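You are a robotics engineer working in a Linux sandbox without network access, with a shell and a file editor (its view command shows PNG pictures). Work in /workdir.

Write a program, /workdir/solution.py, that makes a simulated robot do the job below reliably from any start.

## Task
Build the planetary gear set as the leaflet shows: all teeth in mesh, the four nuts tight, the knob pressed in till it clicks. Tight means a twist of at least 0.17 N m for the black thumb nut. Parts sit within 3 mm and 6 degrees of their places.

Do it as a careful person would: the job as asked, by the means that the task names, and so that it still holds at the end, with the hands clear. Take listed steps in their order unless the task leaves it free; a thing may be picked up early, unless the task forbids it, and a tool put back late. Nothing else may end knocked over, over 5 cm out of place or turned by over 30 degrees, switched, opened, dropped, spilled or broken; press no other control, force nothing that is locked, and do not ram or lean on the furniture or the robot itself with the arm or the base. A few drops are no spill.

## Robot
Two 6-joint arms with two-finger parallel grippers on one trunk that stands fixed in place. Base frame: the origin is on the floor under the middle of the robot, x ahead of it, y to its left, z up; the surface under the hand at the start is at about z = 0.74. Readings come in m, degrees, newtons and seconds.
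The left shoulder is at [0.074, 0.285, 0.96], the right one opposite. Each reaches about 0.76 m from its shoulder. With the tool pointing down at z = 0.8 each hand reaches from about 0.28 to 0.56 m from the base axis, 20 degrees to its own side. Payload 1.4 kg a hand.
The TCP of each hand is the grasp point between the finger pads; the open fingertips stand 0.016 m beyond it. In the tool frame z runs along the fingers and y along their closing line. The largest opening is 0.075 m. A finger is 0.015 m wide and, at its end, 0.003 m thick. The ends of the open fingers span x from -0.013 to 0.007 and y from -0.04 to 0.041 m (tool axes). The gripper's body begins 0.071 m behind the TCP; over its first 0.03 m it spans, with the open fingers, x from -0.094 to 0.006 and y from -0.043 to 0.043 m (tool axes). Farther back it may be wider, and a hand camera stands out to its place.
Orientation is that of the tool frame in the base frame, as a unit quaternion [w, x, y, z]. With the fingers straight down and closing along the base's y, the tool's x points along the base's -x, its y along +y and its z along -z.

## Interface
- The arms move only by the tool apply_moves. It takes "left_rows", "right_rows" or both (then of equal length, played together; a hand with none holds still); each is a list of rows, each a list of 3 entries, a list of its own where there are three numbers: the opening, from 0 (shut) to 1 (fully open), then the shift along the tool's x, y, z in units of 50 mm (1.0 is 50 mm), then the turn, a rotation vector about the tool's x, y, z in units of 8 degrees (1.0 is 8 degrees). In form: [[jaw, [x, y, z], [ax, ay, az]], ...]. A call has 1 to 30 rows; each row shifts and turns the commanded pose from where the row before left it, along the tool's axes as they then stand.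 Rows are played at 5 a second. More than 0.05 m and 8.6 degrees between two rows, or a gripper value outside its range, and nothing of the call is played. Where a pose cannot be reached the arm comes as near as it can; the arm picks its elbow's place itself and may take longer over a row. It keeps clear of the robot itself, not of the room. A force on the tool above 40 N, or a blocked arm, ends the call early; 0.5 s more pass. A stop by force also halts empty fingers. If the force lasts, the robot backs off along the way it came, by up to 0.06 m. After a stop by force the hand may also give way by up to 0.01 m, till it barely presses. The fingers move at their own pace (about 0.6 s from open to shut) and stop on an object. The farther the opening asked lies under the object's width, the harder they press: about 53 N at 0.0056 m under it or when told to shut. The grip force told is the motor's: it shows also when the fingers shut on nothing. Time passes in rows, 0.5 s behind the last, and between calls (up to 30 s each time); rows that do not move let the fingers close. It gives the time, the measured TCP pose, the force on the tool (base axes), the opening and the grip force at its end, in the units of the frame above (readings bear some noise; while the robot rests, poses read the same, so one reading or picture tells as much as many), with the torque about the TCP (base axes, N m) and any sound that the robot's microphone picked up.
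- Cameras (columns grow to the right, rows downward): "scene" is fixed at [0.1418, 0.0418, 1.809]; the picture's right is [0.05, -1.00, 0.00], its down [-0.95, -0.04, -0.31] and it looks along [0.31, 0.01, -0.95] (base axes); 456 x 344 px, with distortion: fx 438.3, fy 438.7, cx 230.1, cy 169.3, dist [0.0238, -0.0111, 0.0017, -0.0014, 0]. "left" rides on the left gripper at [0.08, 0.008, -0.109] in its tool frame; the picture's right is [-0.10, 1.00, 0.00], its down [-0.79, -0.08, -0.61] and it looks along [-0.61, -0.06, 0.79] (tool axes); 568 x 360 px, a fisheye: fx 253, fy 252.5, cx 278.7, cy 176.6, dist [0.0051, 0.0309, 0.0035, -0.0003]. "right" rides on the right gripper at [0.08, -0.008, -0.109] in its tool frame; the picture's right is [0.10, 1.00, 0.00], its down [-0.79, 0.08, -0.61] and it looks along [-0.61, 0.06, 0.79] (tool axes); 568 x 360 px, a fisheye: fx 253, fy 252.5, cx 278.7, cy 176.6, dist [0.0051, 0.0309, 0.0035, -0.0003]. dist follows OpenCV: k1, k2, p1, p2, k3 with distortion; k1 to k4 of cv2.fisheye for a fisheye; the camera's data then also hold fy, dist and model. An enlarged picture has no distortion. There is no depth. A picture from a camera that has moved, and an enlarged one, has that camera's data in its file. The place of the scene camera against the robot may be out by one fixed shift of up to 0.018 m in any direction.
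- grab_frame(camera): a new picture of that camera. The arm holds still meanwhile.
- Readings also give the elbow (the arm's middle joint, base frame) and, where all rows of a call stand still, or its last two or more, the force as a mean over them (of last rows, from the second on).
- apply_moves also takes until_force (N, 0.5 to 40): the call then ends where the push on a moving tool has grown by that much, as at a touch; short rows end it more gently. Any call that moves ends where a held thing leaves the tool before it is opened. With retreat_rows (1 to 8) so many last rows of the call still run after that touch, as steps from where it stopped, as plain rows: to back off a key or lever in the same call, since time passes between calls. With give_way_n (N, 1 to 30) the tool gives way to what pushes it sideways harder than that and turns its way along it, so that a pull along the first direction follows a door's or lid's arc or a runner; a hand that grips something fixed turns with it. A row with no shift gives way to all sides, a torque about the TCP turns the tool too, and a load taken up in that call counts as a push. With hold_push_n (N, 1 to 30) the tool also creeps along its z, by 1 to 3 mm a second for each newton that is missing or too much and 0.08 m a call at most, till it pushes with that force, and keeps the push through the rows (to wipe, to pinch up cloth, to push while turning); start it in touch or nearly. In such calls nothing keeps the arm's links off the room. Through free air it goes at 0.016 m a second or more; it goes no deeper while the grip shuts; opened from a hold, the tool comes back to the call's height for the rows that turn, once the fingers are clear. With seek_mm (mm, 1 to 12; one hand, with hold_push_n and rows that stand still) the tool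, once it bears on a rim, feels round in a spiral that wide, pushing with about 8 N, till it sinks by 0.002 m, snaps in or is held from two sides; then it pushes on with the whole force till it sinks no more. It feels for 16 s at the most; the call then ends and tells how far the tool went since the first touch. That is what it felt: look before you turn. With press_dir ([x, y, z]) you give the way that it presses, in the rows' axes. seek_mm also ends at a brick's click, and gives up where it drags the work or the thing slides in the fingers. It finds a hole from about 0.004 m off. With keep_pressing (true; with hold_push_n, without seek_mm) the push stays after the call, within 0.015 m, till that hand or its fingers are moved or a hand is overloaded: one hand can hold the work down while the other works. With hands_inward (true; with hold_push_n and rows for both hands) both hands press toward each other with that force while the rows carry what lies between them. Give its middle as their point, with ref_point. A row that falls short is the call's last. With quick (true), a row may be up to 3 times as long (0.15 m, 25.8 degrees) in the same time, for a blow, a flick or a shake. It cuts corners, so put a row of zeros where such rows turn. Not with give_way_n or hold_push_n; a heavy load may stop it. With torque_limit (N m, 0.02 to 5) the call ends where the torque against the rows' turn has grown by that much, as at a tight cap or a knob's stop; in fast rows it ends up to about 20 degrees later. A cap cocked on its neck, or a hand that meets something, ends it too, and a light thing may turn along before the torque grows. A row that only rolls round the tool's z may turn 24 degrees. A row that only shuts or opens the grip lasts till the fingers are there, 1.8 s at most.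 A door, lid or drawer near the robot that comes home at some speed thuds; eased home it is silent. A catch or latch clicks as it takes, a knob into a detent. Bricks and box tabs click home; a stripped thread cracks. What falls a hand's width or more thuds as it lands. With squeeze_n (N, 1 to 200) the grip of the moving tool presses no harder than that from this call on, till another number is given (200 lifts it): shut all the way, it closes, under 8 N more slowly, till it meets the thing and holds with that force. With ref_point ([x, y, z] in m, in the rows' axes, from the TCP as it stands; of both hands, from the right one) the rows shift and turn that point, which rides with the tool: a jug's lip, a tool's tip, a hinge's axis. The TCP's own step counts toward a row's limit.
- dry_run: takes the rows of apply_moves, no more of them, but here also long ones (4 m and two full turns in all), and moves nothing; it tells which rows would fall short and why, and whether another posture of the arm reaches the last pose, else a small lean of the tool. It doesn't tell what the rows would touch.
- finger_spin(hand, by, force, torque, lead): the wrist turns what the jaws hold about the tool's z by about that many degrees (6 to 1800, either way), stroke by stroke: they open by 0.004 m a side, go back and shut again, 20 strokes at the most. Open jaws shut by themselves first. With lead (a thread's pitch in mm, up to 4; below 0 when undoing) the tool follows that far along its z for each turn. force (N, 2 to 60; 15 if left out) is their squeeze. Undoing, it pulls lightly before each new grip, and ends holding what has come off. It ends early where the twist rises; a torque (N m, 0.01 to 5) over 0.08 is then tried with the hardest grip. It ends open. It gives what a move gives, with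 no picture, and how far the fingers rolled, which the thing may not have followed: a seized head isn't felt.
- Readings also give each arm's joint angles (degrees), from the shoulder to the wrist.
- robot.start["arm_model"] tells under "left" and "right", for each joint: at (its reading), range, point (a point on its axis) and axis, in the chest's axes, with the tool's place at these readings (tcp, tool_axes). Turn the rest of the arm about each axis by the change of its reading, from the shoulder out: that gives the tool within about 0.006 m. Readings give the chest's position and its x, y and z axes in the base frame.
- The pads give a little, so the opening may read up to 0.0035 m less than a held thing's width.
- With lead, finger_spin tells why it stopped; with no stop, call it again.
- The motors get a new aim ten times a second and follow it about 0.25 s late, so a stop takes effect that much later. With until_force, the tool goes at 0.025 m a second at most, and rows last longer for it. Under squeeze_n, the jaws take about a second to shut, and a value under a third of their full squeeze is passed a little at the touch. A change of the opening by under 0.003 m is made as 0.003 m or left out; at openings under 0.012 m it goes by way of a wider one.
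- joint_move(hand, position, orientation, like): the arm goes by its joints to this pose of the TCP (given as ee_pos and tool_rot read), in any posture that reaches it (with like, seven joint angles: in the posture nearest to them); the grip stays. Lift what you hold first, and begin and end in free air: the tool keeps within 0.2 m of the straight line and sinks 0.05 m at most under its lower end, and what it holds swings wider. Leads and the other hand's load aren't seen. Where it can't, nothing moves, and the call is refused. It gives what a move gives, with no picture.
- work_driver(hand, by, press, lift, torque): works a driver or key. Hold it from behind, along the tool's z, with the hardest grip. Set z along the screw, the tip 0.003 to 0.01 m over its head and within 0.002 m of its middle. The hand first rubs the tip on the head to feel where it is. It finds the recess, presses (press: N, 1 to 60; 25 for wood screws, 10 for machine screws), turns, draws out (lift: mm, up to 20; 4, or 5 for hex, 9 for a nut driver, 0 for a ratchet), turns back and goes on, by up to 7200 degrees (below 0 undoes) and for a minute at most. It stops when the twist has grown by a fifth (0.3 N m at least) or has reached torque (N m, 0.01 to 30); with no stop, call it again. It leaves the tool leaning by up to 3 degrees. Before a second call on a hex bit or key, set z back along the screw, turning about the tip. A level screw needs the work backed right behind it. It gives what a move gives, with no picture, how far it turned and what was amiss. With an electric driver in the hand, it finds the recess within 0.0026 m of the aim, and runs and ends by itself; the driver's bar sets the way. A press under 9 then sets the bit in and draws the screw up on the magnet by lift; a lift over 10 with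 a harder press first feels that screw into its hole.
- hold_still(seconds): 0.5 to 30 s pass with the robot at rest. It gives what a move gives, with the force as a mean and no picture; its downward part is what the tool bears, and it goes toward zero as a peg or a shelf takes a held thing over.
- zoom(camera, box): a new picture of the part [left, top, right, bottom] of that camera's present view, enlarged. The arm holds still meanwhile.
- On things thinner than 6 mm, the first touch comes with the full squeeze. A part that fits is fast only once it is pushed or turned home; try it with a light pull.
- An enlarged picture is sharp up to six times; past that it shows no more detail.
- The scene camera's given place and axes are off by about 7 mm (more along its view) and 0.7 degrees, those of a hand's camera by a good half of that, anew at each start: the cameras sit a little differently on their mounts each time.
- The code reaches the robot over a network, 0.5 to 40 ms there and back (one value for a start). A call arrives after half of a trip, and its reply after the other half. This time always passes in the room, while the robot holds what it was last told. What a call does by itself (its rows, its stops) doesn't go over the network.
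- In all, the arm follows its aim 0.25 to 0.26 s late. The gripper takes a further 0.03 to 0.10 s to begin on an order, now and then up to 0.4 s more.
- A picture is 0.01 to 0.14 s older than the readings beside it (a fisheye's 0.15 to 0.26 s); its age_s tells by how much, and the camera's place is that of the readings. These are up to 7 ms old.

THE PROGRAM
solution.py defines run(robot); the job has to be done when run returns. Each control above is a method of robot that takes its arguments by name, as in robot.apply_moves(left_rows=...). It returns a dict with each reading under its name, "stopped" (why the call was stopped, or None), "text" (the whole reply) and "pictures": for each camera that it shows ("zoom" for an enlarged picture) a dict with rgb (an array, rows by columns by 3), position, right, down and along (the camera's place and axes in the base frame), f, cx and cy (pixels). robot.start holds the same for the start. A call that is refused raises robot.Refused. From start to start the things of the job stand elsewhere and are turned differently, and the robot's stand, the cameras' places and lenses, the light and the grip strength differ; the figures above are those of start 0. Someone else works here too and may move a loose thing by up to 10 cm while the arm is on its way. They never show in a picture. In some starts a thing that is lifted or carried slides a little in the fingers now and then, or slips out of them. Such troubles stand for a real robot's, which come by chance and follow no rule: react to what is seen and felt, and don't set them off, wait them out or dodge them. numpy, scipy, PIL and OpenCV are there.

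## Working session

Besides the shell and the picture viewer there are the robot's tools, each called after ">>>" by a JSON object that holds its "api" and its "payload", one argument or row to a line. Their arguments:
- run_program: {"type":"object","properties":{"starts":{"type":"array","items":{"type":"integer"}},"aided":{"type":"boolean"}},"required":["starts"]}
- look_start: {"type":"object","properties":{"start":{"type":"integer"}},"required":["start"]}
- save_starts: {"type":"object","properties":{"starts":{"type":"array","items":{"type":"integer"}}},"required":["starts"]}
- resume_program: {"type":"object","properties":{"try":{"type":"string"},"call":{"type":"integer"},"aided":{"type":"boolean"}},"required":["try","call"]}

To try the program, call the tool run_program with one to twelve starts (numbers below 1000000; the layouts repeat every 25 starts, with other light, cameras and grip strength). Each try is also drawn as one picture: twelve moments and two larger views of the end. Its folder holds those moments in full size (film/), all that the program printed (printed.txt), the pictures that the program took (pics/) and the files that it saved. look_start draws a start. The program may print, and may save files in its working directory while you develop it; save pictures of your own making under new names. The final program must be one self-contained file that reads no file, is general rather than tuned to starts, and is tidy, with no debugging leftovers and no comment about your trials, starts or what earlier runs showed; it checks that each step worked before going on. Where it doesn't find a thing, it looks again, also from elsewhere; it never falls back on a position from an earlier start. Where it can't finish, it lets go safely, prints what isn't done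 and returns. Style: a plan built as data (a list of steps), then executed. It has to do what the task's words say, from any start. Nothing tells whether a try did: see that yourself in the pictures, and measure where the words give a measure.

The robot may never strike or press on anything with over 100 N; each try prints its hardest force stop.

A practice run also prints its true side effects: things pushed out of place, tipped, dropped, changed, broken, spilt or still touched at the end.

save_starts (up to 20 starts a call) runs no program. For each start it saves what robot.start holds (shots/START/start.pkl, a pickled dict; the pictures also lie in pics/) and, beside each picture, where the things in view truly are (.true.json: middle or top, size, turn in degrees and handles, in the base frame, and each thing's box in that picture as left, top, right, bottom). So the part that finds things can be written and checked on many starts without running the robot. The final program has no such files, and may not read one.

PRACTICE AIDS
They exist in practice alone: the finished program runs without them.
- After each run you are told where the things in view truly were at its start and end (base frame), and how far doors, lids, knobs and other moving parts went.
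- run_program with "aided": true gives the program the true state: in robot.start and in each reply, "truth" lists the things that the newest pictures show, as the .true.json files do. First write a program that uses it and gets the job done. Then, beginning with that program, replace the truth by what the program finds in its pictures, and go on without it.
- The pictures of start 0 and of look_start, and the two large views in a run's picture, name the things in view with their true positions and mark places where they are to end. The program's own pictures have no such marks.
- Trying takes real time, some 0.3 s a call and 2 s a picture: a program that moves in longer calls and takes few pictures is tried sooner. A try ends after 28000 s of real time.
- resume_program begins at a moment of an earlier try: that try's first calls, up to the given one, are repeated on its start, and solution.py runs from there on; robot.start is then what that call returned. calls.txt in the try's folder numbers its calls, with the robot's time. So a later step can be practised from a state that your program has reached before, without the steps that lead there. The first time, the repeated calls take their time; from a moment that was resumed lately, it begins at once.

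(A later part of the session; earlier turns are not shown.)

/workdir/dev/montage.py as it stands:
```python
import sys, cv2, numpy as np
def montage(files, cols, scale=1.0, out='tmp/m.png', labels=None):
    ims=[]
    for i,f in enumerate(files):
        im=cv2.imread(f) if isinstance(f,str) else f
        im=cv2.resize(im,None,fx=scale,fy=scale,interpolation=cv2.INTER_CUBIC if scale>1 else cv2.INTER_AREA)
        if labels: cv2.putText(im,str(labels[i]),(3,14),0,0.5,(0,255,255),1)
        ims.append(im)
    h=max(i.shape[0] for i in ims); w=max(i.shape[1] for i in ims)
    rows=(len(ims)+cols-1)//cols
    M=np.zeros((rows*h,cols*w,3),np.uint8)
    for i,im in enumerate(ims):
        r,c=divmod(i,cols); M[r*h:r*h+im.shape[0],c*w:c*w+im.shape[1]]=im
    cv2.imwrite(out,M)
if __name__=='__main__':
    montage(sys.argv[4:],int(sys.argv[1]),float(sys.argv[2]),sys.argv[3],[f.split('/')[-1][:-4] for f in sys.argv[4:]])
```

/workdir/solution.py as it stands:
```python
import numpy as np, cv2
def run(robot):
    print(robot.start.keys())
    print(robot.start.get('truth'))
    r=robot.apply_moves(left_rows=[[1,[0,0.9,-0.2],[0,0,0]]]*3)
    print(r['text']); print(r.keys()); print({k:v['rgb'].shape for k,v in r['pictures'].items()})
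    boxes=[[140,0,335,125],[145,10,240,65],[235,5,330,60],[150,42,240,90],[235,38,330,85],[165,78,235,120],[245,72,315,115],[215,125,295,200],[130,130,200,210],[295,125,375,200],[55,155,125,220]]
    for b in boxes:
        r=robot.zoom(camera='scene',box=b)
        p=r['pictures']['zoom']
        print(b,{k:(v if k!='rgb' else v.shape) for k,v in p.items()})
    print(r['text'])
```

```bash
cd /workdir; cat > dev/base.py <<'E'
import numpy as np, cv2, pickle, time
from scipy.spatial.transform import Rotation as Rot
np.set_printoptions(precision=4,suppress=True,linewidth=170)
def rotv(v): return Rot.from_rotvec(v).as_matrix()
def logr(R): return Rot.from_matrix(R).as_rotvec()
def pose(R,p):
    T=np.eye(4); T[:3,:3]=R; T[:3,3]=p; return T
def inv(T): return pose(T[:3,:3].T,-T[:3,:3].T@T[:3,3])
def quat2R(q): return Rot.from_quat([q[1],q[2],q[3],q[0]]).as_matrix()
def Rz(a): return rotv([0,0,a])
def Ry(a): return rotv([0,a,0])
def Rx(a): return rotv([a,0,0])
D=np.pi/180
DOWN=np.diag([-1.,1,-1])
SH={'left':np.array([0.06,0.3,0.96]),'right':np.array([0.06,-0.3,0.96])}
L2,L3,A3,L4,L5,XO=0.264,np.hypot(0.245,0.06),np.arctan2(0.06,0.245),0.074,0.1663,0.044
def fk(h,q):
    T=pose(Rz(q[0]),SH[h])@pose(Ry(q[1]),[0.02,0,0])@pose(Ry(q[2]-np.pi/2),[0,0,L2])@pose(Ry(q[3]),[0.245,0,0.06])
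    T=T@pose(Rz(-q[4]),[L4,0,0])@pose(Rx(q[5]),[0,0,0])@pose(Ry(np.pi/2),[L5,0,-XO])
    return T
def ik(h,T):
    R=T[:3,:3]; W=T[:3,3]-L5*R[:,2]-XO*R[:,0]-SH[h]
    q1=np.arctan2(W[1],W[0]); R=Rz(-q1)@R; z=R[:,2]
    q5=-np.arcsin(z[1]); pit=np.arctan2(-z[2],z[0])
    r=np.hypot(W[0],W[1])-0.02-L4*np.cos(pit); u=W[2]+L4*np.sin(pit)
    d=np.hypot(r,u); c=(L2**2+d*d-L3**2)/(2*L2*d)
    if abs(c)>1: return None
    q2=np.arctan2(r,u)-np.arccos(c)
    fa=np.arctan2(-(u-L2*np.cos(q2)),r-L2*np.sin(q2))+A3
    q3=fa-q2+np.pi/2; q4=pit-fa
    M=(Ry(pit)@Rz(-q5)).T@R@Ry(-np.pi/2)
    return np.array([q1,q2,q3,q4,q5,np.arctan2(M[2,1],M[1,1])])
def joints(h,r):
    a=np.array(r[h+'_joint angles'])[[0,1,3,4,5,6]]-[0,0,0,0,90,0]
    if h=='left': a=a*[-1,1,1,1,-1,-1]
    return a*D
def readT(h,r): return pose(quat2R(r[h+'_tool_rot']),r[h+'_ee_pos'])
def aim(p,az=0,lean=0):
    return pose(Rz(az*D)@Ry(-lean*D)@DOWN,p)
def camT(p): return pose(np.array([p['right'],p['down'],p['along']]).T,p['position'])
class Log:
    def __init__(s,robot):
        s.r=robot; s.log=[('start',{},s.strip(robot.start))]; s.last=robot.start
        s.cmd={h:readT(h,robot.start) for h in SH}; s.jaw={h:1.0 for h in SH}
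    def strip(s,r):
        r=dict(r); r['pictures']={c:{k:v for k,v in p.items() if k!='rgb'} for c,p in r.get('pictures',{}).items()}; return r
    def call(s,name,**kw):
        t=time.time(); r=getattr(s.r,name)(**kw)
        e=s.strip(r); e['cmd']={h:s.cmd[h].copy() for h in SH}; e['wall']=time.time()-t
        s.log.append((name,kw,e))
        if 'left_ee_pos' in r: s.last=r
        return r
    def save(s): pickle.dump(s.log,open('log.pkl','wb'))
    def rows(s,h,T,step=0.03,turn=6,n=None):
        A=s.cmd[h]; dr=logr(A[:3,:3].T@T[:3,:3]); dp=T[:3,3]-A[:3,3]
        n=n or max(1,int(np.ceil(max(np.linalg.norm(dp)/step,np.linalg.norm(dr)/(turn*D)))))
        rows=[]
        for i in range(n):
            R=A[:3,:3]@rotv(dr*i/n)
            rows.append([s.jaw[h],(R.T@dp/n/0.05).tolist(),(dr/n/(8*D)).tolist()])
        return rows
    def go(s,h,T,step=0.03,turn=6,n=None,wait=0,**kw):
        rows=s.rows(h,T,step,turn,n)+[[s.jaw[h],[0,0,0],[0,0,0]]]*wait
        s.cmd[h]=T.copy()
        for i in range(0,len(rows),30):
            r=s.call('apply_moves',**{h+'_rows':rows[i:i+30]},**kw)
            if r['stopped']: print('STOP',r['stopped']); break
        return r
    def grip(s,h,jaw,n=1,**kw):
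        s.jaw[h]=jaw
        return s.call('apply_moves',**{h+'_rows':[[jaw,[0,0,0],[0,0,0]]]*n},**kw)
    def show(s,h,tag=''):
        r=s.last; T=readT(h,r); C=s.cmd[h]; qc=ik(h,C); qm=ik(h,T)
        print(tag,'t',r['t'],'p',T[:3,3],'dp',((T[:3,3]-C[:3,3])*1e3).round(1),'dq',None if qc is None or qm is None else ((qm-qc)/D).round(2),'q',(joints(h,r)/D).round(1),'F',r[h+'_contact_force'],'M',r[h+'_torque'],'w',r[h+'_grip_width'],r[h+'_finger_force'])
E
python3 - <<'E'
import sys,pickle; sys.path.insert(0,'/workdir/dev')
from base import *
for st in (0,1,7):
  d=pickle.load(open(f'/workdir/shots/{st}/start.pkl','rb'))
  for h in('left','right'):
    q=joints(h,d); T=readT(h,d); print(fk(h,q)[:3,3]-T[:3,3], logr(fk(h,q)[:3,:3].T@T[:3,:3])/D, (ik(h,T)-q)/D)
T=aim([0.4,0.2,0.9],40,20)@pose(Rx(0.3),[0,0,0]); print(fk('left',ik('left',T))-T)
for lean in (0,10,20,30,40,50):
  for z in (0.76,0.80,0.86):
    rr=[r for r in np.arange(0.2,0.8,0.005) if (q:=ik('left',aim([0.06+r,0.3,z],0,lean))) is not None and q[2]>30*D and abs(q[3])<88*D]
    print(lean,z,round(min(rr),3),round(max(rr),3),end=' | ')
  print()
E
cat dev/base.py > solution.py; cat >> solution.py <<'E'
def run(robot):
    import os; print(os.getcwd(), os.listdir('.'))
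    L=Log(robot); h='left'
    L.show(h,'start')
    for i in range(2): L.go(h,L.cmd[h],n=2); L.show(h,'zero')
    T=aim([0.40,0.10,0.86],-30,10)
    L.go(h,T); L.show(h,'go')
    r=L.call('hold_still',seconds=2); L.show(h,'hold')
    L.go(h,T,n=2); L.show(h,'zero')
    for ax in range(3):
        for sg,n in ((1,10),(-1,16),(1,6)):
            for i in range(n):
                T=L.cmd[h].copy(); T[ax,3]+=sg*0.001
                L.go(h,T); L.show(h,f'ax{ax} {sg}')
    r=L.call('dry_run',left_rows=L.rows(h,aim([0.513,-0.01,0.8],-30,0),n=3)); print(r['text'])
    r=L.call('grab_frame',camera='left'); print(r['text'])
    L.call('zoom',camera='left',box=[190,120,380,240])
    print([round(e[2].get('wall',0),2) for e in L.log])
    L.save()
E
```

```text
[ 0.0001 -0.      0.0001] [0.0023 0.0583 0.016 ] [0.0084 0.0112 0.0067 0.0207 0.0438 0.0242]
[-0.     -0.     -0.0001] [-0.0486 -0.1129 -0.0147] [-0.0091 -0.0997  0.0561 -0.0758 -0.0289 -0.0242]
[-0.0001 -0.     -0.0001] [0.1499 0.0451 0.0289] [ 0.0811 -0.0193  0.0166 -0.0352  0.1519  0.1098]
[-0.0002 -0.0001  0.    ] [-0.0393  0.0479  0.0279] [ 0.0239  0.0899 -0.0877  0.0592 -0.0086  0.0523]
[0.0001 0.0002 0.0002] [-0.0728 -0.0339  0.014 ] [-0.0685  0.0214  0.0105 -0.0196 -0.0796 -0.0545]
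[-0.0001  0.0001  0.0003] [-0.0019  0.0556  0.0118] [-0.001   0.0622  0.0198 -0.0348  0.0294  0.0113]
[[ 0. -0.  0.  0.]
 [-0. -0.  0.  0.]
 [-0.  0.  0.  0.]
 [ 0.  0.  0.  0.]]
0 0.76 0.2 0.485 | 0 0.8 0.2 0.48 | 0 0.86 0.2 0.465 | 
10 0.76 0.2 0.525 | 10 0.8 0.2 0.52 | 10 0.86 0.2 0.505 | 
20 0.76 0.2 0.57 | 20 0.8 0.2 0.565 | 20 0.86 0.2 0.55 | 
30 0.76 0.2 0.61 | 30 0.8 0.2 0.605 | 30 0.86 0.2 0.595 | 
40 0.76 0.2 0.65 | 40 0.8 0.2 0.645 | 40 0.86 0.2 0.635 | 
50 0.76 0.225 0.685 | 50 0.8 0.2 0.685 | 50 0.86 0.2 0.675 | 
```

>>> {"api": "run_program", "payload": {
  "starts": [0]
}}

```text
start 0: the program ran to its end; ended at 74 s after 104 calls; force stops 0; side effects: none; picture: runs/005_start0/film.png
truly, at the start (base frame, m): gear base middle [0.513, -0.01, 0.769], turned -9.0 degrees; ring gear middle [0.421, 0.398, 0.754], turned -142.0 degrees; sun gear middle [0.508, 0.169, 0.758], turned 133.0 degrees; cross bridge middle [0.527, 0.249, 0.751], turned 91.0 degrees; brass bushing middle [0.497, -0.128, 0.759], turned 106.0 degrees; planet gear middle [0.555, -0.162, 0.758], turned -90.0 degrees; brass bushing middle [0.598, -0.144, 0.753], turned 33.0 degrees; planet gear middle [0.582, -0.223, 0.758], turned -21.0 degrees; brass bushing middle [0.524, -0.392, 0.759], turned -174.0 degrees; planet gear middle [0.586, -0.298, 0.758], turned -154.0 degrees; brass bushing middle [0.479, -0.219, 0.759], turned 120.0 degrees; planet gear middle [0.569, -0.369, 0.758], turned 11.0 degrees; black thumb nut middle [0.459, -0.157, 0.753], turned 65.0 degrees; black thumb nut middle [0.444, -0.276, 0.753], turned 93.0 degrees; black thumb nut middle [0.497, -0.271, 0.753], turned -51.0 degrees; black thumb nut middle [0.481, -0.429, 0.75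], turned 123.0 degrees
truly, at the end (base frame, m): gear base middle [0.513, -0.01, 0.769], turned -9.0 degrees; ring gear middle [0.421, 0.398, 0.754], turned -142.0 degrees; sun gear middle [0.508, 0.169, 0.758], turned 133.0 degrees; cross bridge middle [0.527, 0.249, 0.751], turned 91.0 degrees; brass bushing middle [0.497, -0.128, 0.759], turned 106.0 degrees; planet gear middle [0.555, -0.162, 0.758], turned -90.0 degrees; brass bushing middle [0.598, -0.144, 0.753], turned 33.0 degrees; planet gear middle [0.582, -0.223, 0.758], turned -21.0 degrees; brass bushing middle [0.524, -0.392, 0.759], turned -174.0 degrees; planet gear middle [0.586, -0.298, 0.758], turned -154.0 degrees; brass bushing middle [0.479, -0.219, 0.759], turned 120.0 degrees; planet gear middle [0.569, -0.369, 0.758], turned 11.0 degrees; black thumb nut middle [0.459, -0.157, 0.753], turned 65.0 degrees; black thumb nut middle [0.444, -0.276, 0.753], turned 93.0 degrees; black thumb nut middle [0.497, -0.271, 0.753], turned -51.0 degrees; black thumb nut middle [0.481, -0.429, 0.75], turned 123.0 degrees
-0.07] q [-30.5  31.4  91.5  47.   -0.4  -0.4] F [0.3, -0.4, 0.1] M [-0.02, 0.0, 0.05] w 0.075 0.0
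ax2 -1 t 69.5 p [0.4004 0.1    0.8581] dp [0.4 0.  3.1] dq [-0.11 -0.27 -0.32  0.47 -0.35 -0.06] q [-30.5  31.4  91.6  46.9  -0.4  -0.4] F [0.9, -0.4, 0.2] M [0.0, 0.03, 0.04] w 0.075 0.0
ax2 -1 t 70.2 p [0.4008 0.0996 0.8574] dp [ 0.8 -0.4  3.4] dq [-0.11 -0.4  -0.19  0.21 -0.31 -0.06] q [-30.6  31.4  91.7  46.5  -0.4  -0.4] F [1.4, -0.4, 0.6] M [-0.02, 0.01, 0.0] w 0.075 0.0
ax2 1 t 70.9 p [0.4007 0.0996 0.8573] dp [ 0.7 -0.4  2.3] dq [-0.12 -0.34 -0.02 -0.01 -0.31 -0.07] q [-30.6  31.4  91.7  46.5  -0.4  -0.4] F [0.6, -0.8, 0.5] M [0.04, 0.0, -0.01] w 0.075 0.1
ax2 1 t 71.6 p [0.4007 0.0996 0.8574] dp [ 0.7 -0.4  1.4] dq [-0.11 -0.17 -0.07 -0.02 -0.27 -0.06] q [-30.6  31.4  91.7  46.5  -0.4  -0.4] F [0.1, -0.4, 0.1] M [0.03, -0.01, -0.02] w 0.075 0.1
ax2 1 t 72.3 p [0.4005 0.0997 0.8577] dp [ 0.5 -0.3  0.7] dq [-0.11 -0.17  0.09 -0.19 -0.27 -0.06] q [-30.6  31.4  91.7  46.6  -0.4  -0.4] F [-1.1, 0.9, -0.3] M [-0.02, -0.05, 0.01] w 0.075 0.0
ax2 1 t 73.0 p [0.4002 0.1002 0.8577] dp [ 0.2  0.2 -0.3] dq [-0.1  -0.07  0.19 -0.24 -0.35 -0.05] q [-30.5  31.4  91.7  46.8  -0.4  -0.4] F [-1.1, 0.7, -0.7] M [0.02, -0.01, 0.0] w 0.075 0.2
ax2 1 t 73.7 p [0.3996 0.1004 0.8579] dp [-0.4  0.4 -1.1] dq [-0.1   0.05  0.18 -0.14 -0.28  0.06] q [-30.6  31.4  91.7  47.   -0.4  -0.4] F [-1.4, 0.3, -1.1] M [0.03, 0.01, 0.06] w 0.075 0.0
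ax2 1 t 74.4 p [0.3987 0.1008 0.8579] dp [-1.3  0.8 -2.1] dq [-0.1   0.02  0.48 -0.29 -0.26 -0.05] q [-30.5  31.4  91.6  47.3  -0.4  -0.4] F [-0.1, 0.5, -0.8] M [-0.02, -0.01, 0.03] w 0.075 0.1
left hand would fall short: row 3 (row 3: the arm can't take that pose from this posture; short by 0.059 m and 4.0 degrees; no clear posture reaches the last pose from here; it does with the tool turned by [8.0, -29.0, 0.0] degrees about the base axes)
taken
[0, 0.52, 0.46, 0.9, 1.23, 0.64, 0.4, 0.39, 0.4, 0.4, 0.39, 0.41, 0.59, 0.43, 0.43, 0.41, 0.42, 0.42, 0.41, 0.42, 0.54, 0.42, 0.4, 0.42, 0.43, 0.41, 0.43, 0.42, 0.54, 0.43, 0.41, 0.43, 0.43, 0.44, 0.4, 0.38, 0.51, 0.39, 0.41, 0.39, 0.4, 0.4, 0.4, 0.4, 0.54, 0.39, 0.4, 0.4, 0.4, 0.4, 0.41, 0.42, 0.55, 0.43, 0.44, 0.43, 0.43, 0.44, 0.43, 0.4, 0.53, 0.4, 0.42, 0.41, 0.42, 0.41, 0.41, 0.4, 0.53, 0.4, 0.44, 0.42, 0.41, 0.39, 0.39, 0.39, 0.52, 0.44, 0.38, 0.4, 0.38, 0.39, 0.39, 0.39, 0.51, 0.39, 0.41, 0.44, 0.42, 0.4, 0.41, 0.39, 0.5, 0.4, 0.39, 0.39, 0.37, 0.38, 0.38, 0.38, 0.52, 0.39, 0.06, 0.89, 0.41]
```

```bash
cd /workdir; ls runs/005_start0 runs/005_start0/pics; cut -c1-175 runs/005_start0/printed.txt | head -92 | sed 's/ M \[.*//' 
```

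```text
runs/005_start0:
calls.txt
film
film.png
log.pkl
pics
printed.txt
solution.py

runs/005_start0/pics:
000_left.json
000_left.png
000_right.json
000_right.png
000_scene.json
000_scene.png
116_left.json
116_left.png
117_zoom.json
117_zoom.png
/workdir/runs/005_start0 ['.link', 'solution.py', 'printed.txt', 'pics']
start t 0.0 p [0.2724 0.032  0.9626] dp [0. 0. 0.] dq [0. 0. 0. 0. 0. 0.] q [-46.4  21.4  82.9  75.1  -0.3 -46.3] F [0.2, 0.1, 0.4]
zero t 0.9 p [0.2725 0.032  0.9626] dp [0.1 0.  0. ] dq [-0.03 -0.06  0.07 -0.08 -0.08 -0.03] q [-46.4  21.4  82.9  75.1  -0.4 -46.3] F [0.5, 0.0, -0.1]
zero t 1.8 p [0.2725 0.032  0.9626] dp [0.1 0.  0. ] dq [-0.04 -0.05  0.05 -0.08 -0.08  0.08] q [-46.4  21.4  82.9  75.1  -0.4 -46.3] F [-0.3, 0.3, 1.2]
go t 3.5 p [0.402  0.0993 0.8651] dp [ 2.  -0.7  5.1] dq [-0.04 -0.58 -0.3   0.15 -0.29 -0.21] q [-30.5  30.8  90.8  47.6  -0.5  -0.7] F [1.6, -0.3, 0.7]
hold t 6.0 p [0.402  0.0992 0.8648] dp [ 2.  -0.8  4.8] dq [-0.05 -0.55 -0.28  0.1  -0.3  -0.22] q [-30.5  30.8  90.8  47.6  -0.5  -0.8] F [0.3, -0.4, 0.9]
zero t 7.0 p [0.402  0.0993 0.8647] dp [ 2.  -0.7  4.7] dq [-0.04 -0.56 -0.25  0.07 -0.29 -0.21] q [-30.5  30.8  90.9  47.6  -0.5  -0.8] F [-1.2, 0.1, 0.6]
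ax0 1 t 7.7 p [0.4025 0.0996 0.8646] dp [ 1.5 -0.4  4.6] dq [-0.09 -0.64 -0.09  0.02 -0.41 -0.24] q [-30.4  30.9  90.9  47.6  -0.5  -0.6] F [-0.9, -0.4, -0.2]
ax0 1 t 8.3 p [0.4024 0.0996 0.8646] dp [ 0.4 -0.4  4.6] dq [-0.16 -0.84  0.23 -0.09 -0.43 -0.32] q [-30.5  30.9  90.8  47.6  -0.5  -0.7] F [-0.4, 0.7, 0.7]
ax0 1 t 9.1 p [0.4023 0.1    0.8625] dp [-0.7  0.   2.5] dq [-0.21 -0.72  0.53 -0.27 -0.48 -0.37] q [-30.4  31.2  90.9  47.6  -0.5  -0.6] F [-1.4, 0.6, -0.3]
ax0 1 t 9.8 p [0.4025 0.1004 0.8621] dp [-1.5  0.4  2.1] dq [-0.22 -0.88  0.88 -0.46 -0.48 -0.37] q [-30.4  31.2  90.8  47.6  -0.5  -0.6] F [-2.3, 1.2, -0.3]
ax0 1 t 10.5 p [0.4047 0.0994 0.8614] dp [-0.3 -0.6  1.4] dq [-0.25 -0.3   0.14 -0.07 -0.4  -0.08] q [-30.3  31.9  90.   47.8  -0.5  -0.2] F [-0.3, 0.2, -0.4]
ax0 1 t 11.2 p [0.4048 0.0993 0.8615] dp [-1.2 -0.7  1.5] dq [-0.32 -0.46  0.38 -0.15 -0.42 -0.26] q [-30.3  31.9  90.   47.8  -0.5  -0.2] F [-0.7, 0.5, -0.5]
ax0 1 t 11.9 p [0.4061 0.0996 0.8612] dp [-0.9 -0.4  1.2] dq [-0.27 -0.52  0.54 -0.37 -0.44 -0.21] q [-30.3  32.   89.8  47.8  -0.5  -0.1] F [-0.4, 0.5, -0.1]
ax0 1 t 12.6 p [0.4072 0.0993 0.8616] dp [-0.8 -0.7  1.6] dq [-0.36 -0.57  0.53 -0.38 -0.6  -0.28] q [-30.2  32.3  89.4  47.9  -0.5  -0.1] F [-0.7, 0.6, -0.4]
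ax0 1 t 13.3 p [0.4092 0.0991 0.8618] dp [ 0.2 -0.9  1.8] dq [-0.27 -0.41  0.22 -0.27 -0.47 -0.2 ] q [-30.1  32.6  88.9  48.1  -0.5  -0. ] F [-1.0, -0.1, -0.6]
ax0 1 t 14.0 p [0.4103 0.0992 0.8619] dp [ 0.3 -0.8  1.9] dq [-0.25 -0.41  0.2  -0.25 -0.46 -0.18] q [-30.   32.8  88.5  48.2  -0.5   0.1] F [-1.7, 1.1, 0.3]
ax0 -1 t 14.7 p [0.4104 0.0991 0.8621] dp [ 1.4 -0.9  2.1] dq [-0.19 -0.21 -0.17 -0.08 -0.45 -0.12] q [-30.   32.7  88.5  48.2  -0.5   0.1] F [-2.1, 0.6, 0.8]
ax0 -1 t 15.4 p [0.4104 0.0991 0.8623] dp [ 2.4 -0.9  2.3] dq [-0.12 -0.03 -0.5   0.07 -0.44 -0.05] q [-30.   32.7  88.5  48.2  -0.4   0.1] F [0.3, -0.2, -0.5]
ax0 -1 t 16.1 p [0.4096 0.0991 0.8615] dp [ 2.6 -0.9  1.5] dq [-0.16  0.09 -0.5  -0.02 -0.55  0.03] q [-30.1  32.7  88.7  48.2  -0.5   0.1] F [1.1, 0.3, 0.0]
ax0 -1 t 16.8 p [0.4081 0.1003 0.8601] dp [2.1 0.3 0.1] dq [-0.01  0.26 -0.44  0.08 -0.44  0.16] q [-30.1  32.7  89.   48.2  -0.5   0.1] F [0.8, -0.7, 1.0]
ax0 -1 t 17.5 p [0.4066 0.1    0.8592] dp [ 1.6  0.  -0.8] dq [-0.1   0.49 -0.59  0.25 -0.5   0.08] q [-30.2  32.7  89.3  48.1  -0.5   0.1] F [-0.3, 0.9, 0.0]
ax0 -1 t 18.2 p [0.4054 0.1007 0.8581] dp [ 1.4  0.7 -1.9] dq [-0.03  0.56 -0.43  0.14 -0.45  0.26] q [-30.2  32.7  89.5  48.2  -0.5   0.1] F [0.2, -0.9, 0.2]
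ax0 -1 t 18.9 p [0.4029 0.101  0.8565] dp [-0.1  1.  -3.5] dq [-0.09  0.8  -0.42  0.36 -0.45  0.19] q [-30.3  32.6  90.   48.1  -0.5  -0. ] F [1.8, -1.1, 1.1]
ax0 -1 t 19.6 p [0.4026 0.1014 0.8563] dp [ 0.6  1.4 -3.7] dq [ 0.    0.9  -0.52  0.37 -0.44  0.29] q [-30.3  32.6  90.1  48.1  -0.5  -0. ] F [1.6, -0.5, -0.1]
ax0 -1 t 20.3 p [0.4019 0.1019 0.8563] dp [ 0.9  1.9 -3.7] dq [ 0.09  0.9  -0.52  0.37 -0.42  0.37] q [-30.3  32.5  90.3  48.   -0.5  -0. ] F [0.6, 0.3, -0.8]
ax0 -1 t 21.0 p [0.4009 0.1024 0.8564] dp [ 0.9  2.4 -3.6] dq [ 0.15  0.84 -0.45  0.35 -0.41  0.43] q [-30.3  32.2  90.7  47.9  -0.5  -0. ] F [1.7, -1.3, -0.2]
ax0 -1 t 21.7 p [0.3989 0.1026 0.8564] dp [-0.1  2.6 -3.6] dq [ 0.1   0.63 -0.13  0.23 -0.42  0.38] q [-30.4  31.8  91.3  47.7  -0.5  -0. ] F [1.7, -0.5, -0.1]
ax0 -1 t 22.4 p [0.3989 0.1026 0.8563] dp [ 0.9  2.6 -3.7] dq [ 0.22  0.9  -0.51  0.44 -0.25  0.6 ] q [-30.4  31.8  91.3  47.7  -0.5  -0. ] F [0.1, -0.2, -0.4]
ax0 -1 t 23.1 p [0.3973 0.1031 0.8568] dp [ 0.3  3.1 -3.2] dq [ 0.24  0.7  -0.32  0.44 -0.24  0.62] q [-30.5  31.5  91.7  47.6  -0.5  -0.1] F [1.5, -0.7, -1.0]
ax0 -1 t 23.8 p [0.3965 0.1028 0.8567] dp [ 0.5  2.8 -3.3] dq [ 0.19  0.9  -0.6   0.67 -0.33  0.57] q [-30.5  31.4  91.9  47.6  -0.5  -0.2] F [0.6, -1.1, -0.3]
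ax0 -1 t 24.5 p [0.3958 0.1023 0.8568] dp [ 0.8  2.3 -3.2] dq [ 0.15  1.   -0.78  0.75 -0.34  0.53] q [-30.6  31.3  92.1  47.5  -0.5  -0.3] F [1.3, -1.1, 0.4]
ax0 -1 t 25.2 p [0.3952 0.1023 0.8566] dp [ 1.2  2.3 -3.4] dq [ 0.2   0.86 -0.52  0.37 -0.28  0.58] q [-30.7  31.1  92.4  47.2  -0.5  -0.3] F [0.8, -0.2, 0.6]
ax0 1 t 25.9 p [0.3951 0.1023 0.8566] dp [ 0.1  2.3 -3.4] dq [ 0.12  0.66 -0.21  0.26 -0.29  0.5 ] q [-30.7  31.1  92.4  47.2  -0.5  -0.3] F [0.6, 0.7, 0.2]
ax0 1 t 26.6 p [0.3954 0.1026 0.8566] dp [-0.6  2.6 -3.4] dq [ 0.11  0.5   0.04  0.17 -0.3   0.38] q [-30.6  31.1  92.4  47.2  -0.5  -0.3] F [1.0, 0.1, 0.0]
ax0 1 t 27.3 p [0.3953 0.1025 0.8566] dp [-1.7  2.5 -3.4] dq [ 0.01  0.32  0.33  0.07 -0.31  0.4 ] q [-30.7  31.1  92.4  47.2  -0.5  -0.3] F [0.0, 0.4, -0.5]
ax0 1 t 28.0 p [0.3954 0.1031 0.8568] dp [-2.6  3.1 -3.2] dq [ 0.03  0.08  0.66 -0.03 -0.32  0.3 ] q [-30.6  31.1  92.4  47.2  -0.4  -0.3] F [-0.4, -0.2, 0.3]
ax0 1 t 28.7 p [0.3969 0.1021 0.8579] dp [-2.1  2.1 -2.1] dq [-0.08 -0.01  0.52 -0.02 -0.4   0.2 ] q [-30.6  31.1  92.1  47.3  -0.4  -0.3] F [-0.5, 1.1, -0.7]
ax0 1 t 29.4 p [0.399  0.1011 0.8598] dp [-1.   1.1 -0.2] dq [-0.13 -0.26  0.46 -0.18 -0.42  0.15] q [-30.6  31.1  91.6  47.3  -0.4  -0.3] F [0.2, 0.3, 0.2]
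ax1 1 t 30.1 p [0.3993 0.1018 0.8596] dp [-0.7  0.8 -0.4] dq [-0.14 -0.17  0.36 -0.17 -0.43  0.04] q [-30.4  31.1  91.7  47.3  -0.4  -0.3] F [-0.5, 1.0, 0.6]
ax1 1 t 30.8 p [0.3995 0.102  0.8597] dp [-0.5 -0.  -0.3] dq [-0.22 -0.05  0.16 -0.08 -0.44 -0.04] q [-30.4  31.1  91.7  47.3  -0.4  -0.2] F [0.5, -0.7, 0.1]
ax1 1 t 31.5 p [0.3997 0.1025 0.8599] dp [-0.3 -0.5 -0.1] dq [-0.27  0.02 -0.01  0.01 -0.45 -0.09] q [-30.3  31.1  91.6  47.3  -0.4  -0.2] F [0.3, -0.3, 0.5]
ax1 1 t 32.2 p [0.4003 0.1038 0.8596] dp [ 0.3 -0.2 -0.4] dq [-0.17  0.22 -0.24  0.15 -0.41 -0.11] q [-30.2  31.1  91.7  47.3  -0.4  -0. ] F [0.7, -0.9, 0.7]
ax1 1 t 33.0 p [0.4004 0.104  0.8595] dp [ 0.4 -1.  -0.5] dq [-0.26  0.32 -0.39  0.19 -0.43 -0.19] q [-30.1  31.1  91.7  47.3  -0.4  -0. ] F [0.4, -0.3, 1.4]
ax1 1 t 33.6 p [0.4002 0.1054 0.8589] dp [ 0.2 -0.6 -1.1] dq [-0.22  0.29 -0.19  0.02 -0.42 -0.16] q [-30.   31.1  91.8  47.3  -0.4   0.1] F [0.9, -0.9, 0.7]
ax1 1 t 34.4 p [0.4005 0.1059 0.859 ] dp [ 0.5 -1.1 -1. ] dq [-0.31  0.41 -0.41  0.14 -0.55 -0.24] q [-29.9  31.1  91.8  47.3  -0.4   0.2] F [0.5, -0.7, 0.4]
ax1 1 t 35.1 p [0.4    0.1076 0.8582] dp [ 0.  -0.4 -1.8] dq [-0.24  0.51 -0.35  0.22 -0.48 -0.17] q [-29.7  31.1  92.1  47.3  -0.4   0.4] F [2.0, -0.4, 0.0]
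ax1 1 t 35.8 p [0.4    0.1089 0.8576] dp [ 0.  -0.1 -2.4] dq [-0.23  0.65 -0.43  0.3  -0.56 -0.19] q [-29.6  31.   92.3  47.2  -0.4   0.5] F [1.6, -0.7, -0.7]
ax1 1 t 36.5 p [0.399 0.11  0.857] dp [-1. -0. -3.] dq [-0.27  0.7  -0.36  0.4  -0.5  -0.13] q [-29.5  31.   92.5  47.2  -0.4   0.6] F [1.0, -0.7, 0.2]
ax1 -1 t 37.2 p [0.399  0.1099 0.8569] dp [-1.   0.9 -3.1] dq [-0.16  0.62 -0.21  0.33 -0.49 -0.02] q [-29.5  31.   92.5  47.2  -0.4   0.6] F [1.5, -0.5, -0.1]
ax1 -1 t 37.9 p [0.3988 0.1095 0.8569] dp [-1.2  1.5 -3.1] dq [-0.1   0.52 -0.06  0.28 -0.47  0.04] q [-29.6  31.   92.5  47.2  -0.4   0.6] F [-0.3, -1.4, -1.1]
ax1 -1 t 38.6 p [0.3985 0.1089 0.8567] dp [-1.5  1.9 -3.3] dq [-0.08  0.43  0.13  0.17 -0.47  0.1 ] q [-29.7  31.   92.5  47.2  -0.4   0.5] F [0.2, -0.6, 0.0]
ax1 -1 t 39.3 p [0.3985 0.1088 0.8567] dp [-1.5  2.8 -3.3] dq [ 0.03  0.34  0.28  0.12 -0.45  0.21] q [-29.7  31.   92.5  47.2  -0.4   0.5] F [-0.7, 0.5, -1.0]
ax1 -1 t 40.0 p [0.3985 0.1081 0.8572] dp [-1.5  3.1 -2.8] dq [ 0.05  0.17  0.41  0.04 -0.46  0.34] q [-29.8  31.   92.4  47.2  -0.4   0.5] F [-0.6, -0.1, -0.1]
ax1 -1 t 40.7 p [0.3983 0.1077 0.8574] dp [-1.7  3.7 -2.6] dq [ 0.11  0.06  0.54  0.02 -0.45  0.39] q [-29.8  31.   92.4  47.2  -0.4   0.5] F [-0.5, -0.2, -0.8]
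ax1 -1 t 41.4 p [0.3999 0.106  0.8586] dp [-0.1  3.  -1.4] dq [ 0.15  0.01  0.33 -0.07 -0.42  0.43] q [-29.9  31.   92.1  47.2  -0.4   0.4] F [-0.4, 1.1, -0.2]
ax1 -1 t 42.1 p [0.4    0.1053 0.8589] dp [ 0.   3.3 -1.1] dq [ 0.23 -0.05  0.35 -0.06 -0.3   0.51] q [-30.   31.   92.   47.2  -0.4   0.3] F [-0.7, 0.5, -0.6]
ax1 -1 t 42.8 p [0.4004 0.1033 0.8597] dp [ 0.4  2.3 -0.3] dq [ 0.12 -0.13  0.28 -0.13 -0.37  0.4 ] q [-30.2  31.   91.7  47.2  -0.4   0.1] F [-2.1, 0.6, -0.3]
ax1 -1 t 43.5 p [0.4008 0.1016 0.8609] dp [0.8 1.6 0.9] dq [ 0.07 -0.3   0.26 -0.19 -0.32  0.49] q [-30.4  31.   91.5  47.3  -0.4  -0. ] F [-0.5, 0.9, -0.8]
ax1 -1 t 44.2 p [0.4006 0.101  0.861 ] dp [0.6 2.  1. ] dq [ 0.09 -0.49  0.53 -0.39 -0.35  0.51] q [-30.5  31.   91.5  47.3  -0.4  -0.1] F [-0.4, 0.8, 0.7]
ax1 -1 t 44.9 p [0.4012 0.0996 0.8618] dp [1.2 1.6 1.8] dq [ 0.09 -0.39  0.19 -0.14 -0.35  0.51] q [-30.6  31.1  91.2  47.3  -0.4  -0.2] F [-0.1, 0.4, -0.3]
ax1 -1 t 45.6 p [0.4008 0.0988 0.8616] dp [0.8 1.8 1.6] dq [ 0.13 -0.5   0.4  -0.28 -0.23  0.54] q [-30.7  31.2  91.1  47.3  -0.4  -0.3] F [-0.6, 1.5, -0.3]
ax1 -1 t 46.3 p [0.4009 0.0978 0.8623] dp [0.9 1.8 2.3] dq [ 0.13 -0.53  0.29 -0.13 -0.23  0.54] q [-30.8  31.2  90.9  47.5  -0.4  -0.4] F [-1.3, 0.1, -0.7]
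ax1 -1 t 47.0 p [0.401  0.0963 0.8624] dp [1.  1.3 2.4] dq [ 0.07 -0.57  0.32 -0.24 -0.28  0.48] q [-31.   31.3  90.7  47.5  -0.4  -0.6] F [-1.1, 1.2, 0.3]
ax1 -1 t 47.7 p [0.4011 0.0953 0.8626] dp [1.1 1.3 2.6] dq [ 0.07 -0.56  0.26 -0.19 -0.27  0.49] q [-31.1  31.4  90.4  47.7  -0.4  -0.7] F [-1.4, 1.0, 0.4]
ax1 1 t 48.4 p [0.4012 0.0955 0.8627] dp [1.2 0.5 2.7] dq [-0.01 -0.46  0.08 -0.11 -0.29  0.4 ] q [-31.   31.4  90.4  47.7  -0.4  -0.7] F [-1.0, -0.8, 0.1]
ax1 1 t 49.1 p [0.4013 0.0956 0.8628] dp [ 1.3 -0.4  2.8] dq [-0.11 -0.36 -0.11 -0.02 -0.32  0.2 ] q [-31.   31.4  90.4  47.7  -0.4  -0.7] F [0.5, 0.1, 0.2]
ax1 1 t 49.8 p [0.4017 0.0963 0.8624] dp [ 1.7 -0.7  2.4] dq [-0.11 -0.23 -0.22 -0.04 -0.33  0.09] q [-30.9  31.4  90.4  47.6  -0.4  -0.6] F [-0.2, -0.5, 0.4]
ax1 1 t 50.5 p [0.401  0.0974 0.8618] dp [ 1.  -0.6  1.8] dq [-0.12 -0.12 -0.25  0.11 -0.27  0.04] q [-30.8  31.4  90.6  47.7  -0.4  -0.6] F [0.9, -1.2, 0.9]
ax1 1 t 51.2 p [0.401  0.0975 0.8617] dp [ 1.  -1.5  1.7] dq [-0.23 -0.01 -0.39  0.14 -0.29 -0.06] q [-30.8  31.4  90.6  47.7  -0.4  -0.6] F [0.1, -0.4, 1.2]
ax1 1 t 51.9 p [0.401  0.0983 0.8614] dp [ 1.  -1.7  1.4] dq [-0.25  0.03 -0.38  0.09 -0.29 -0.09] q [-30.7  31.4  90.8  47.7  -0.4  -0.5] F [0.0, -1.1, 0.0]
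ax2 1 t 52.6 p [0.4007 0.0988 0.8611] dp [ 0.7 -1.2  0.1] dq [-0.24  0.14 -0.24 -0.02 -0.38 -0.18] q [-30.7  31.4  90.8  47.7  -0.4  -0.5] F [0.3, -0.4, 0.2]
ax2 1 t 53.3 p [0.4006 0.0988 0.8612] dp [ 0.6 -1.2 -0.8] dq [-0.25  0.19 -0.1  -0.2  -0.37 -0.08] q [-30.7  31.4  90.8  47.7  -0.4  -0.5] F [1.0, 0.1, 0.4]
ax2 1 t 54.0 p [0.4005 0.0992 0.861 ] dp [ 0.5 -0.8 -2. ] dq [-0.2   0.31 -0.   -0.31 -0.33 -0.03] q [-30.7  31.4  90.8  47.8  -0.4  -0.5] F [0.3, -0.9, -0.8]
ax2 1 t 54.7 p [0.3997 0.0996 0.8612] dp [-0.3 -0.4 -2.8] dq [-0.17  0.37  0.09 -0.25 -0.27 -0.12] q [-30.6  31.4  90.8  48.   -0.4  -0.5] F [0.7, -1.0, -0.4]
ax2 1 t 55.4 p [0.3988 0.1001 0.8613] dp [-1.2  0.1 -3.7] dq [-0.2   0.44  0.2  -0.18 -0.33 -0.14] q [-30.6  31.4  90.8  48.2  -0.4  -0.5] F [-0.4, 0.4, -0.4]
ax2 1 t 56.1 p [0.3984 0.1004 0.8616] dp [-1.6  0.4 -4.4] dq [-0.19  0.48  0.3  -0.21 -0.28 -0.03] q [-30.6  31.4  90.8  48.4  -0.4  -0.5] F [-0.7, -0.4, -0.5]
ax2 1 t 56.8 p [0.3983 0.1003 0.8623] dp [-1.7  0.3 -4.7] dq [-0.2   0.5   0.35 -0.28 -0.29 -0.04] q [-30.6  31.4  90.6  48.6  -0.4  -0.5] F [-1.0, -0.3, 0.1]
ax2 1 t 57.5 p [0.398  0.1004 0.8625] dp [-2.   0.4 -5.5] dq [-0.2   0.58  0.41 -0.31 -0.26 -0.04] q [-30.7  31.4  90.6  48.8  -0.4  -0.5] F [-1.1, 1.2, -1.0]
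ax2 1 t 58.2 p [0.398  0.1009 0.8632] dp [-2.   0.9 -5.8] dq [-0.18  0.68  0.34 -0.19 -0.32  0.09] q [-30.6  31.4  90.4  49.   -0.4  -0.4] F [-0.3, 0.0, 0.1]
ax2 1 t 59.0 p [0.3981 0.1011 0.8643] dp [-1.9  1.1 -5.7] dq [-0.14  0.76  0.18 -0.01 -0.29  0.13] q [-30.6  31.3  90.2  49.4  -0.4  -0.4] F [-0.2, -0.2, -1.4]
ax2 -1 t 59.6 p [0.3986 0.1006 0.8647] dp [-1.4  0.6 -4.3] dq [-0.13  0.58  0.12 -0.02 -0.24  0.02] q [-30.6  31.3  90.1  49.3  -0.4  -0.4] F [1.0, -0.4, -0.6]
ax2 -1 t 60.4 p [0.3986 0.1007 0.8645] dp [-1.4  0.7 -3.5] dq [-0.15  0.65 -0.17  0.34 -0.33  0.01] q [-30.6  31.4  90.1  49.3  -0.4  -0.4] F [0.8, 0.5, 0.3]
ax2 -1 t 61.1 p [0.3985 0.1007 0.8646] dp [-1.5  0.7 -2.4] dq [-0.13  0.43 -0.09  0.34 -0.24  0.03] q [-30.6  31.4  90.1  49.3  -0.4  -0.4] F [0.3, -1.1, 0.1]
ax2 -1 t 61.8 p [0.3989 0.1005 0.8645] dp [-1.1  0.5 -1.5] dq [-0.14  0.36 -0.21  0.41 -0.28  0.02] q [-30.6  31.4  90.1  49.2  -0.4  -0.4] F [0.1, 0.0, 0.0]
ax2 -1 t 62.5 p [0.3997 0.0999 0.8643] dp [-0.3 -0.1 -0.7] dq [-0.18  0.32 -0.33  0.36 -0.34 -0.01] q [-30.6  31.4  90.1  48.9  -0.4  -0.4] F [0.6, -0.8, 0.1]
ax2 -1 t 63.2 p [0.4005 0.0999 0.8642] dp [ 0.5 -0.1  0.2] dq [-0.09  0.28 -0.48  0.41 -0.25  0.07] q [-30.6  31.4  90.1  48.7  -0.4  -0.4] F [0.1, 0.1, 0.9]
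ax2 -1 t 63.9 p [0.4007 0.0997 0.8637] dp [ 0.7 -0.3  0.7] dq [-0.09  0.3  -0.64  0.54 -0.26 -0.04] q [-30.6  31.4  90.3  48.5  -0.4  -0.4] F [1.3, -1.6, 0.5]
ax2 -1 t 64.6 p [0.4006 0.0995 0.8632] dp [ 0.6 -0.5  1.2] dq [-0.14  0.17 -0.55  0.48 -0.29  0.02] q [-30.6  31.4  90.4  48.3  -0.4  -0.4] F [0.7, 0.1, -0.6]
ax2 -1 t 65.3 p [0.3996 0.1002 0.8615] dp [-0.4  0.2  0.5] dq [-0.1   0.16 -0.36  0.52 -0.23 -0.05] q [-30.6  31.4  90.8  48.1  -0.4  -0.4] F [0.4, -0.9, 0.7]
ax2 -1 t 66.0 p [0.4001 0.0995 0.8614] dp [ 0.1 -0.5  1.4] dq [-0.18  0.06 -0.43  0.47 -0.29 -0.02] q [-30.6  31.4  90.8  47.9  -0.4  -0.4] F [0.8, 0.1, -0.1]
ax2 -1 t 66.7 p [0.4007 0.0993 0.861 ] dp [ 0.7 -0.7  2. ] dq [-0.17  0.05 -0.56  0.5  -0.32 -0.01] q [-30.6  31.4  90.8  47.7  -0.4  -0.4] F [1.1, -0.3, -0.4]
```

```bash
cd /workdir
cat dev/base.py > solution.py; cat >> solution.py <<'E'
def proj(p,X):
    c=(np.atleast_2d(X)-p['position'])@np.array([p['right'],p['down'],p['along']]).T
    r=np.hypot(c[:,0],c[:,1]); th=np.arctan2(r,c[:,2]); k=p['dist']
    td=th*(1+k[0]*th**2+k[1]*th**4+k[2]*th**6+k[3]*th**8)
    return np.c_[p['cx']+p['f']*td*c[:,0]/r,p['cy']+p['fy']*td*c[:,1]/r]
def run(robot):
    L=Log(robot)
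    def look(h,X,size):
        p=L.call('grab_frame',camera=h)['pictures'][h]
        u=proj(p,np.array(X))[0]; d=np.linalg.norm(np.array(X)-p['position']); s=253*size/d/2
        b=[int(max(0,u[0]-s*1.58)),int(max(0,u[1]-s)),int(min(568,u[0]+s*1.58)),int(min(360,u[1]+s))]
        z=L.call('zoom',camera=h,box=b)['pictures']['zoom']
        print(b,{k:(v if k!='rgb' else v.shape) for k,v in z.items()}); print('   ',{k:v for k,v in p.items() if k in('position','along')})
    def az(h,X): return np.degrees(np.arctan2(X[1]-SH[h][1],X[0]-SH[h][0]))
    h='left'
    for X,size,lean,hh in (([0.421,0.398,0.755],0.15,0,0.07),([0.44,0.245,0.755],0.08,0,0.05),([0.527,0.249,0.755],0.09,5,0.05),([0.508,0.169,0.76],0.05,5,0.04),([0.513,-0.01,0.77],0.16,20,0.10)):
        X=np.array(X); a=az(h,X); T=aim(X,a,lean); back=X-np.array([np.cos(a*D),np.sin(a*D),0])*hh*np.tan((30+lean)*D)+[0,0,hh]
        L.go(h,aim(back+[0,0,0.03],a,lean)); L.go(h,aim(back,a,lean),wait=2); L.show(h)
        look(h,X,size)
    L.grip(h,0.0,4); look(h,readT(h,L.last)[:3,3],0.06); L.show(h)
    L.grip(h,0.3,4); look(h,readT(h,L.last)[:3,3],0.06); L.show(h)
    L.go(h,aim([0.35,0.3,0.95]))
    h='right'
    for X,size,lean,hh in (([0.459,-0.157,0.755],0.05,0,0.04),([0.479,-0.219,0.755],0.05,0,0.04),([0.555,-0.162,0.755],0.05,15,0.04),([0.481,-0.429,0.755],0.05,0,0.04)):
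        X=np.array(X); a=az(h,X); T=aim(X,a,lean); back=X-np.array([np.cos(a*D),np.sin(a*D),0])*hh*np.tan((30+lean)*D)+[0,0,hh]
        L.go(h,aim(back+[0,0,0.05],a,lean)); L.go(h,aim(back,a,lean),wait=2); L.show(h)
        look(h,X,size)
        L.go(h,aim(back+[0,0,0.05],a,lean))
    L.save()
E
```

```text
(no output)
```

>>> {"api": "run_program", "payload": {
  "starts": [0]
}}

```text
start 0: the program ran to its end; ended at 37 s after 47 calls; force stops 0; side effects: none; picture: runs/006_start0/film.png
truly, at the start (base frame, m): gear base middle [0.513, -0.01, 0.769], turned -9.0 degrees; ring gear middle [0.421, 0.398, 0.754], turned -142.0 degrees; sun gear middle [0.508, 0.169, 0.758], turned 133.0 degrees; cross bridge middle [0.527, 0.249, 0.751], turned 91.0 degrees; brass bushing middle [0.497, -0.128, 0.759], turned 106.0 degrees; planet gear middle [0.555, -0.162, 0.758], turned -90.0 degrees; brass bushing middle [0.598, -0.144, 0.753], turned 33.0 degrees; planet gear middle [0.582, -0.223, 0.758], turned -21.0 degrees; brass bushing middle [0.524, -0.392, 0.759], turned -174.0 degrees; planet gear middle [0.586, -0.298, 0.758], turned -154.0 degrees; brass bushing middle [0.479, -0.219, 0.759], turned 120.0 degrees; planet gear middle [0.569, -0.369, 0.758], turned 11.0 degrees; black thumb nut middle [0.459, -0.157, 0.753], turned 65.0 degrees; black thumb nut middle [0.444, -0.276, 0.753], turned 93.0 degrees; black thumb nut middle [0.497, -0.271, 0.753], turned -51.0 degrees; black thumb nut middle [0.481, -0.429, 0.75], turned 123.0 degrees
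truly, at the end (base frame, m): gear base middle [0.513, -0.01, 0.769], turned -9.0 degrees; ring gear middle [0.421, 0.398, 0.754], turned -142.0 degrees; sun gear middle [0.508, 0.169, 0.758], turned 133.0 degrees; cross bridge middle [0.527, 0.249, 0.751], turned 91.0 degrees; brass bushing middle [0.497, -0.128, 0.759], turned 106.0 degrees; planet gear middle [0.555, -0.162, 0.758], turned -90.0 degrees; brass bushing middle [0.598, -0.144, 0.753], turned 33.0 degrees; planet gear middle [0.582, -0.223, 0.758], turned -21.0 degrees; brass bushing middle [0.524, -0.392, 0.759], turned -174.0 degrees; planet gear middle [0.586, -0.298, 0.758], turned -154.0 degrees; brass bushing middle [0.479, -0.219, 0.759], turned 120.0 degrees; planet gear middle [0.569, -0.369, 0.758], turned 11.0 degrees; black thumb nut middle [0.459, -0.157, 0.753], turned 65.0 degrees; black thumb nut middle [0.444, -0.276, 0.753], turned 93.0 degrees; black thumb nut middle [0.497, -0.271, 0.753], turned -51.0 degrees; black thumb nut middle [0.481, -0.429, 0.75], turned 123.0 degrees
array([0.3264, 0.1287, 0.9479]), 'along': array([ 0.6679, -0.5281, -0.5244])}
 t 18.5 p [0.4159 0.0585 0.8736] dp [1.3 1.2 3.6] dq [ 0.27 -0.81  0.52 -0.48  0.16  0.15] q [-34.1  28.6  93.2  37.5   0.1   0.2] F [0.2, 1.0, -0.1] M [-0.02, 0.0, 0.0] w 0.0221 0.1
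 t 24.3 p [ 0.4394 -0.1654  0.8014] dp [ 2.1 -0.6  6.4] dq [-0.24 -0.68 -0.43  0.64 -0.03  0.37] q [19.5 46.8 80.1 52.7  0.   0.4] F [1.2, -0.8, 0.8] M [0.0, 0.0, 0.01] w 0.075 0.0
[224, 122, 331, 190] {'position': array([ 0.3651, -0.1993,  0.91  ]), 'right': array([-0.4185,  0.9083, -0.0011]), 'down': array([0.7134, 0.3294, 0.6186]), 'along': array([ 0.5622,  0.2581, -0.7857]), 'f': 1302.1, 'cx': 290.5, 'cy': 393.9, 'age_s': 0.207, 'rgb': (568, 568, 3)}
    {'position': array([ 0.3651, -0.1993,  0.91  ]), 'along': array([ 0.5622,  0.2581, -0.7857])}
 t 27.7 p [ 0.4577 -0.2218  0.8001] dp [1.4 1.6 5.1] dq [ 0.19 -0.68 -0.11  0.22  0.06  0.11] q [11.2 47.3 79.3 52.7  0.1  0.1] F [0.7, -0.6, 0.9] M [0.01, -0.03, 0.01] w 0.075 0.1
[220, 122, 328, 191] {'position': array([ 0.3791, -0.2448,  0.9087]), 'right': array([-0.2865,  0.9581, -0.0035]), 'down': array([0.751 , 0.2268, 0.6201]), 'along': array([ 0.5949,  0.1749, -0.7845]), 'f': 1290.6, 'cx': 309.3, 'cy': 390.8, 'age_s': 0.209, 'rgb': (568, 568, 3)}
    {'position': array([ 0.3791, -0.2448,  0.9087]), 'along': array([ 0.5949,  0.1749, -0.7845])}
 t 31.1 p [ 0.5179 -0.1719  0.8028] dp [1.4 0.8 7.8] dq [ 0.02 -0.95 -0.08  0.37 -0.02  0.29] q [15.6 48.3 76.3 39.7  0.   0.3] F [0.2, 0.4, 0.6] M [-0.01, 0.0, 0.01] w 0.075 0.1
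[223, 120, 325, 185] {'position': array([ 0.4167, -0.2075,  0.8863]), 'right': array([-0.3541,  0.9349, -0.0255]), 'down': array([0.5517, 0.2308, 0.8015]), 'along': array([ 0.7552,  0.2697, -0.5975]), 'f': 1366.2, 'cx': 310.8, 'cy': 419.0, 'age_s': 0.202, 'rgb': (568, 568, 3)}
    {'position': array([ 0.4167, -0.2075,  0.8863]), 'along': array([ 0.7552,  0.2697, -0.5975])}
 t 35.6 p [ 0.4626 -0.4241  0.8365] dp [ 3.7 -1.9 41.5] dq [ 0.32 -3.86 -3.08  5.39  1.05 -0.05] q [-16.7  47.2  70.7  60.5   1.1   0. ] F [0.6, 1.7, 16.5] M [-0.61, 0.14, -0.02] w 0.0748 0.1
[233, 99, 326, 158] {'position': array([ 0.3811, -0.4056,  0.9437]), 'right': array([ 0.1931,  0.9809, -0.0233]), 'down': array([ 0.7629, -0.135 ,  0.6322]), 'along': array([ 0.617 , -0.1398, -0.7745]), 'f': 1478.9, 'cx': 278.8, 'cy': 575.4, 'age_s': 0.223, 'rgb': (568, 568, 3)}
    {'position': array([ 0.3811, -0.4056,  0.9437]), 'along': array([ 0.617 , -0.1398, -0.7745])}
```

```bash
cd /workdir; R=runs/006_start0; python3 dev/montage.py 3 1.0 tmp/m.png $(ls $R/pics/*left.png $R/pics/*right.png | grep -v 000_);  python3 dev/montage.py 3 1.0 tmp/m2.png $(ls $R/pics/*zoom.png | head -9)
```

```text
(no output)
```

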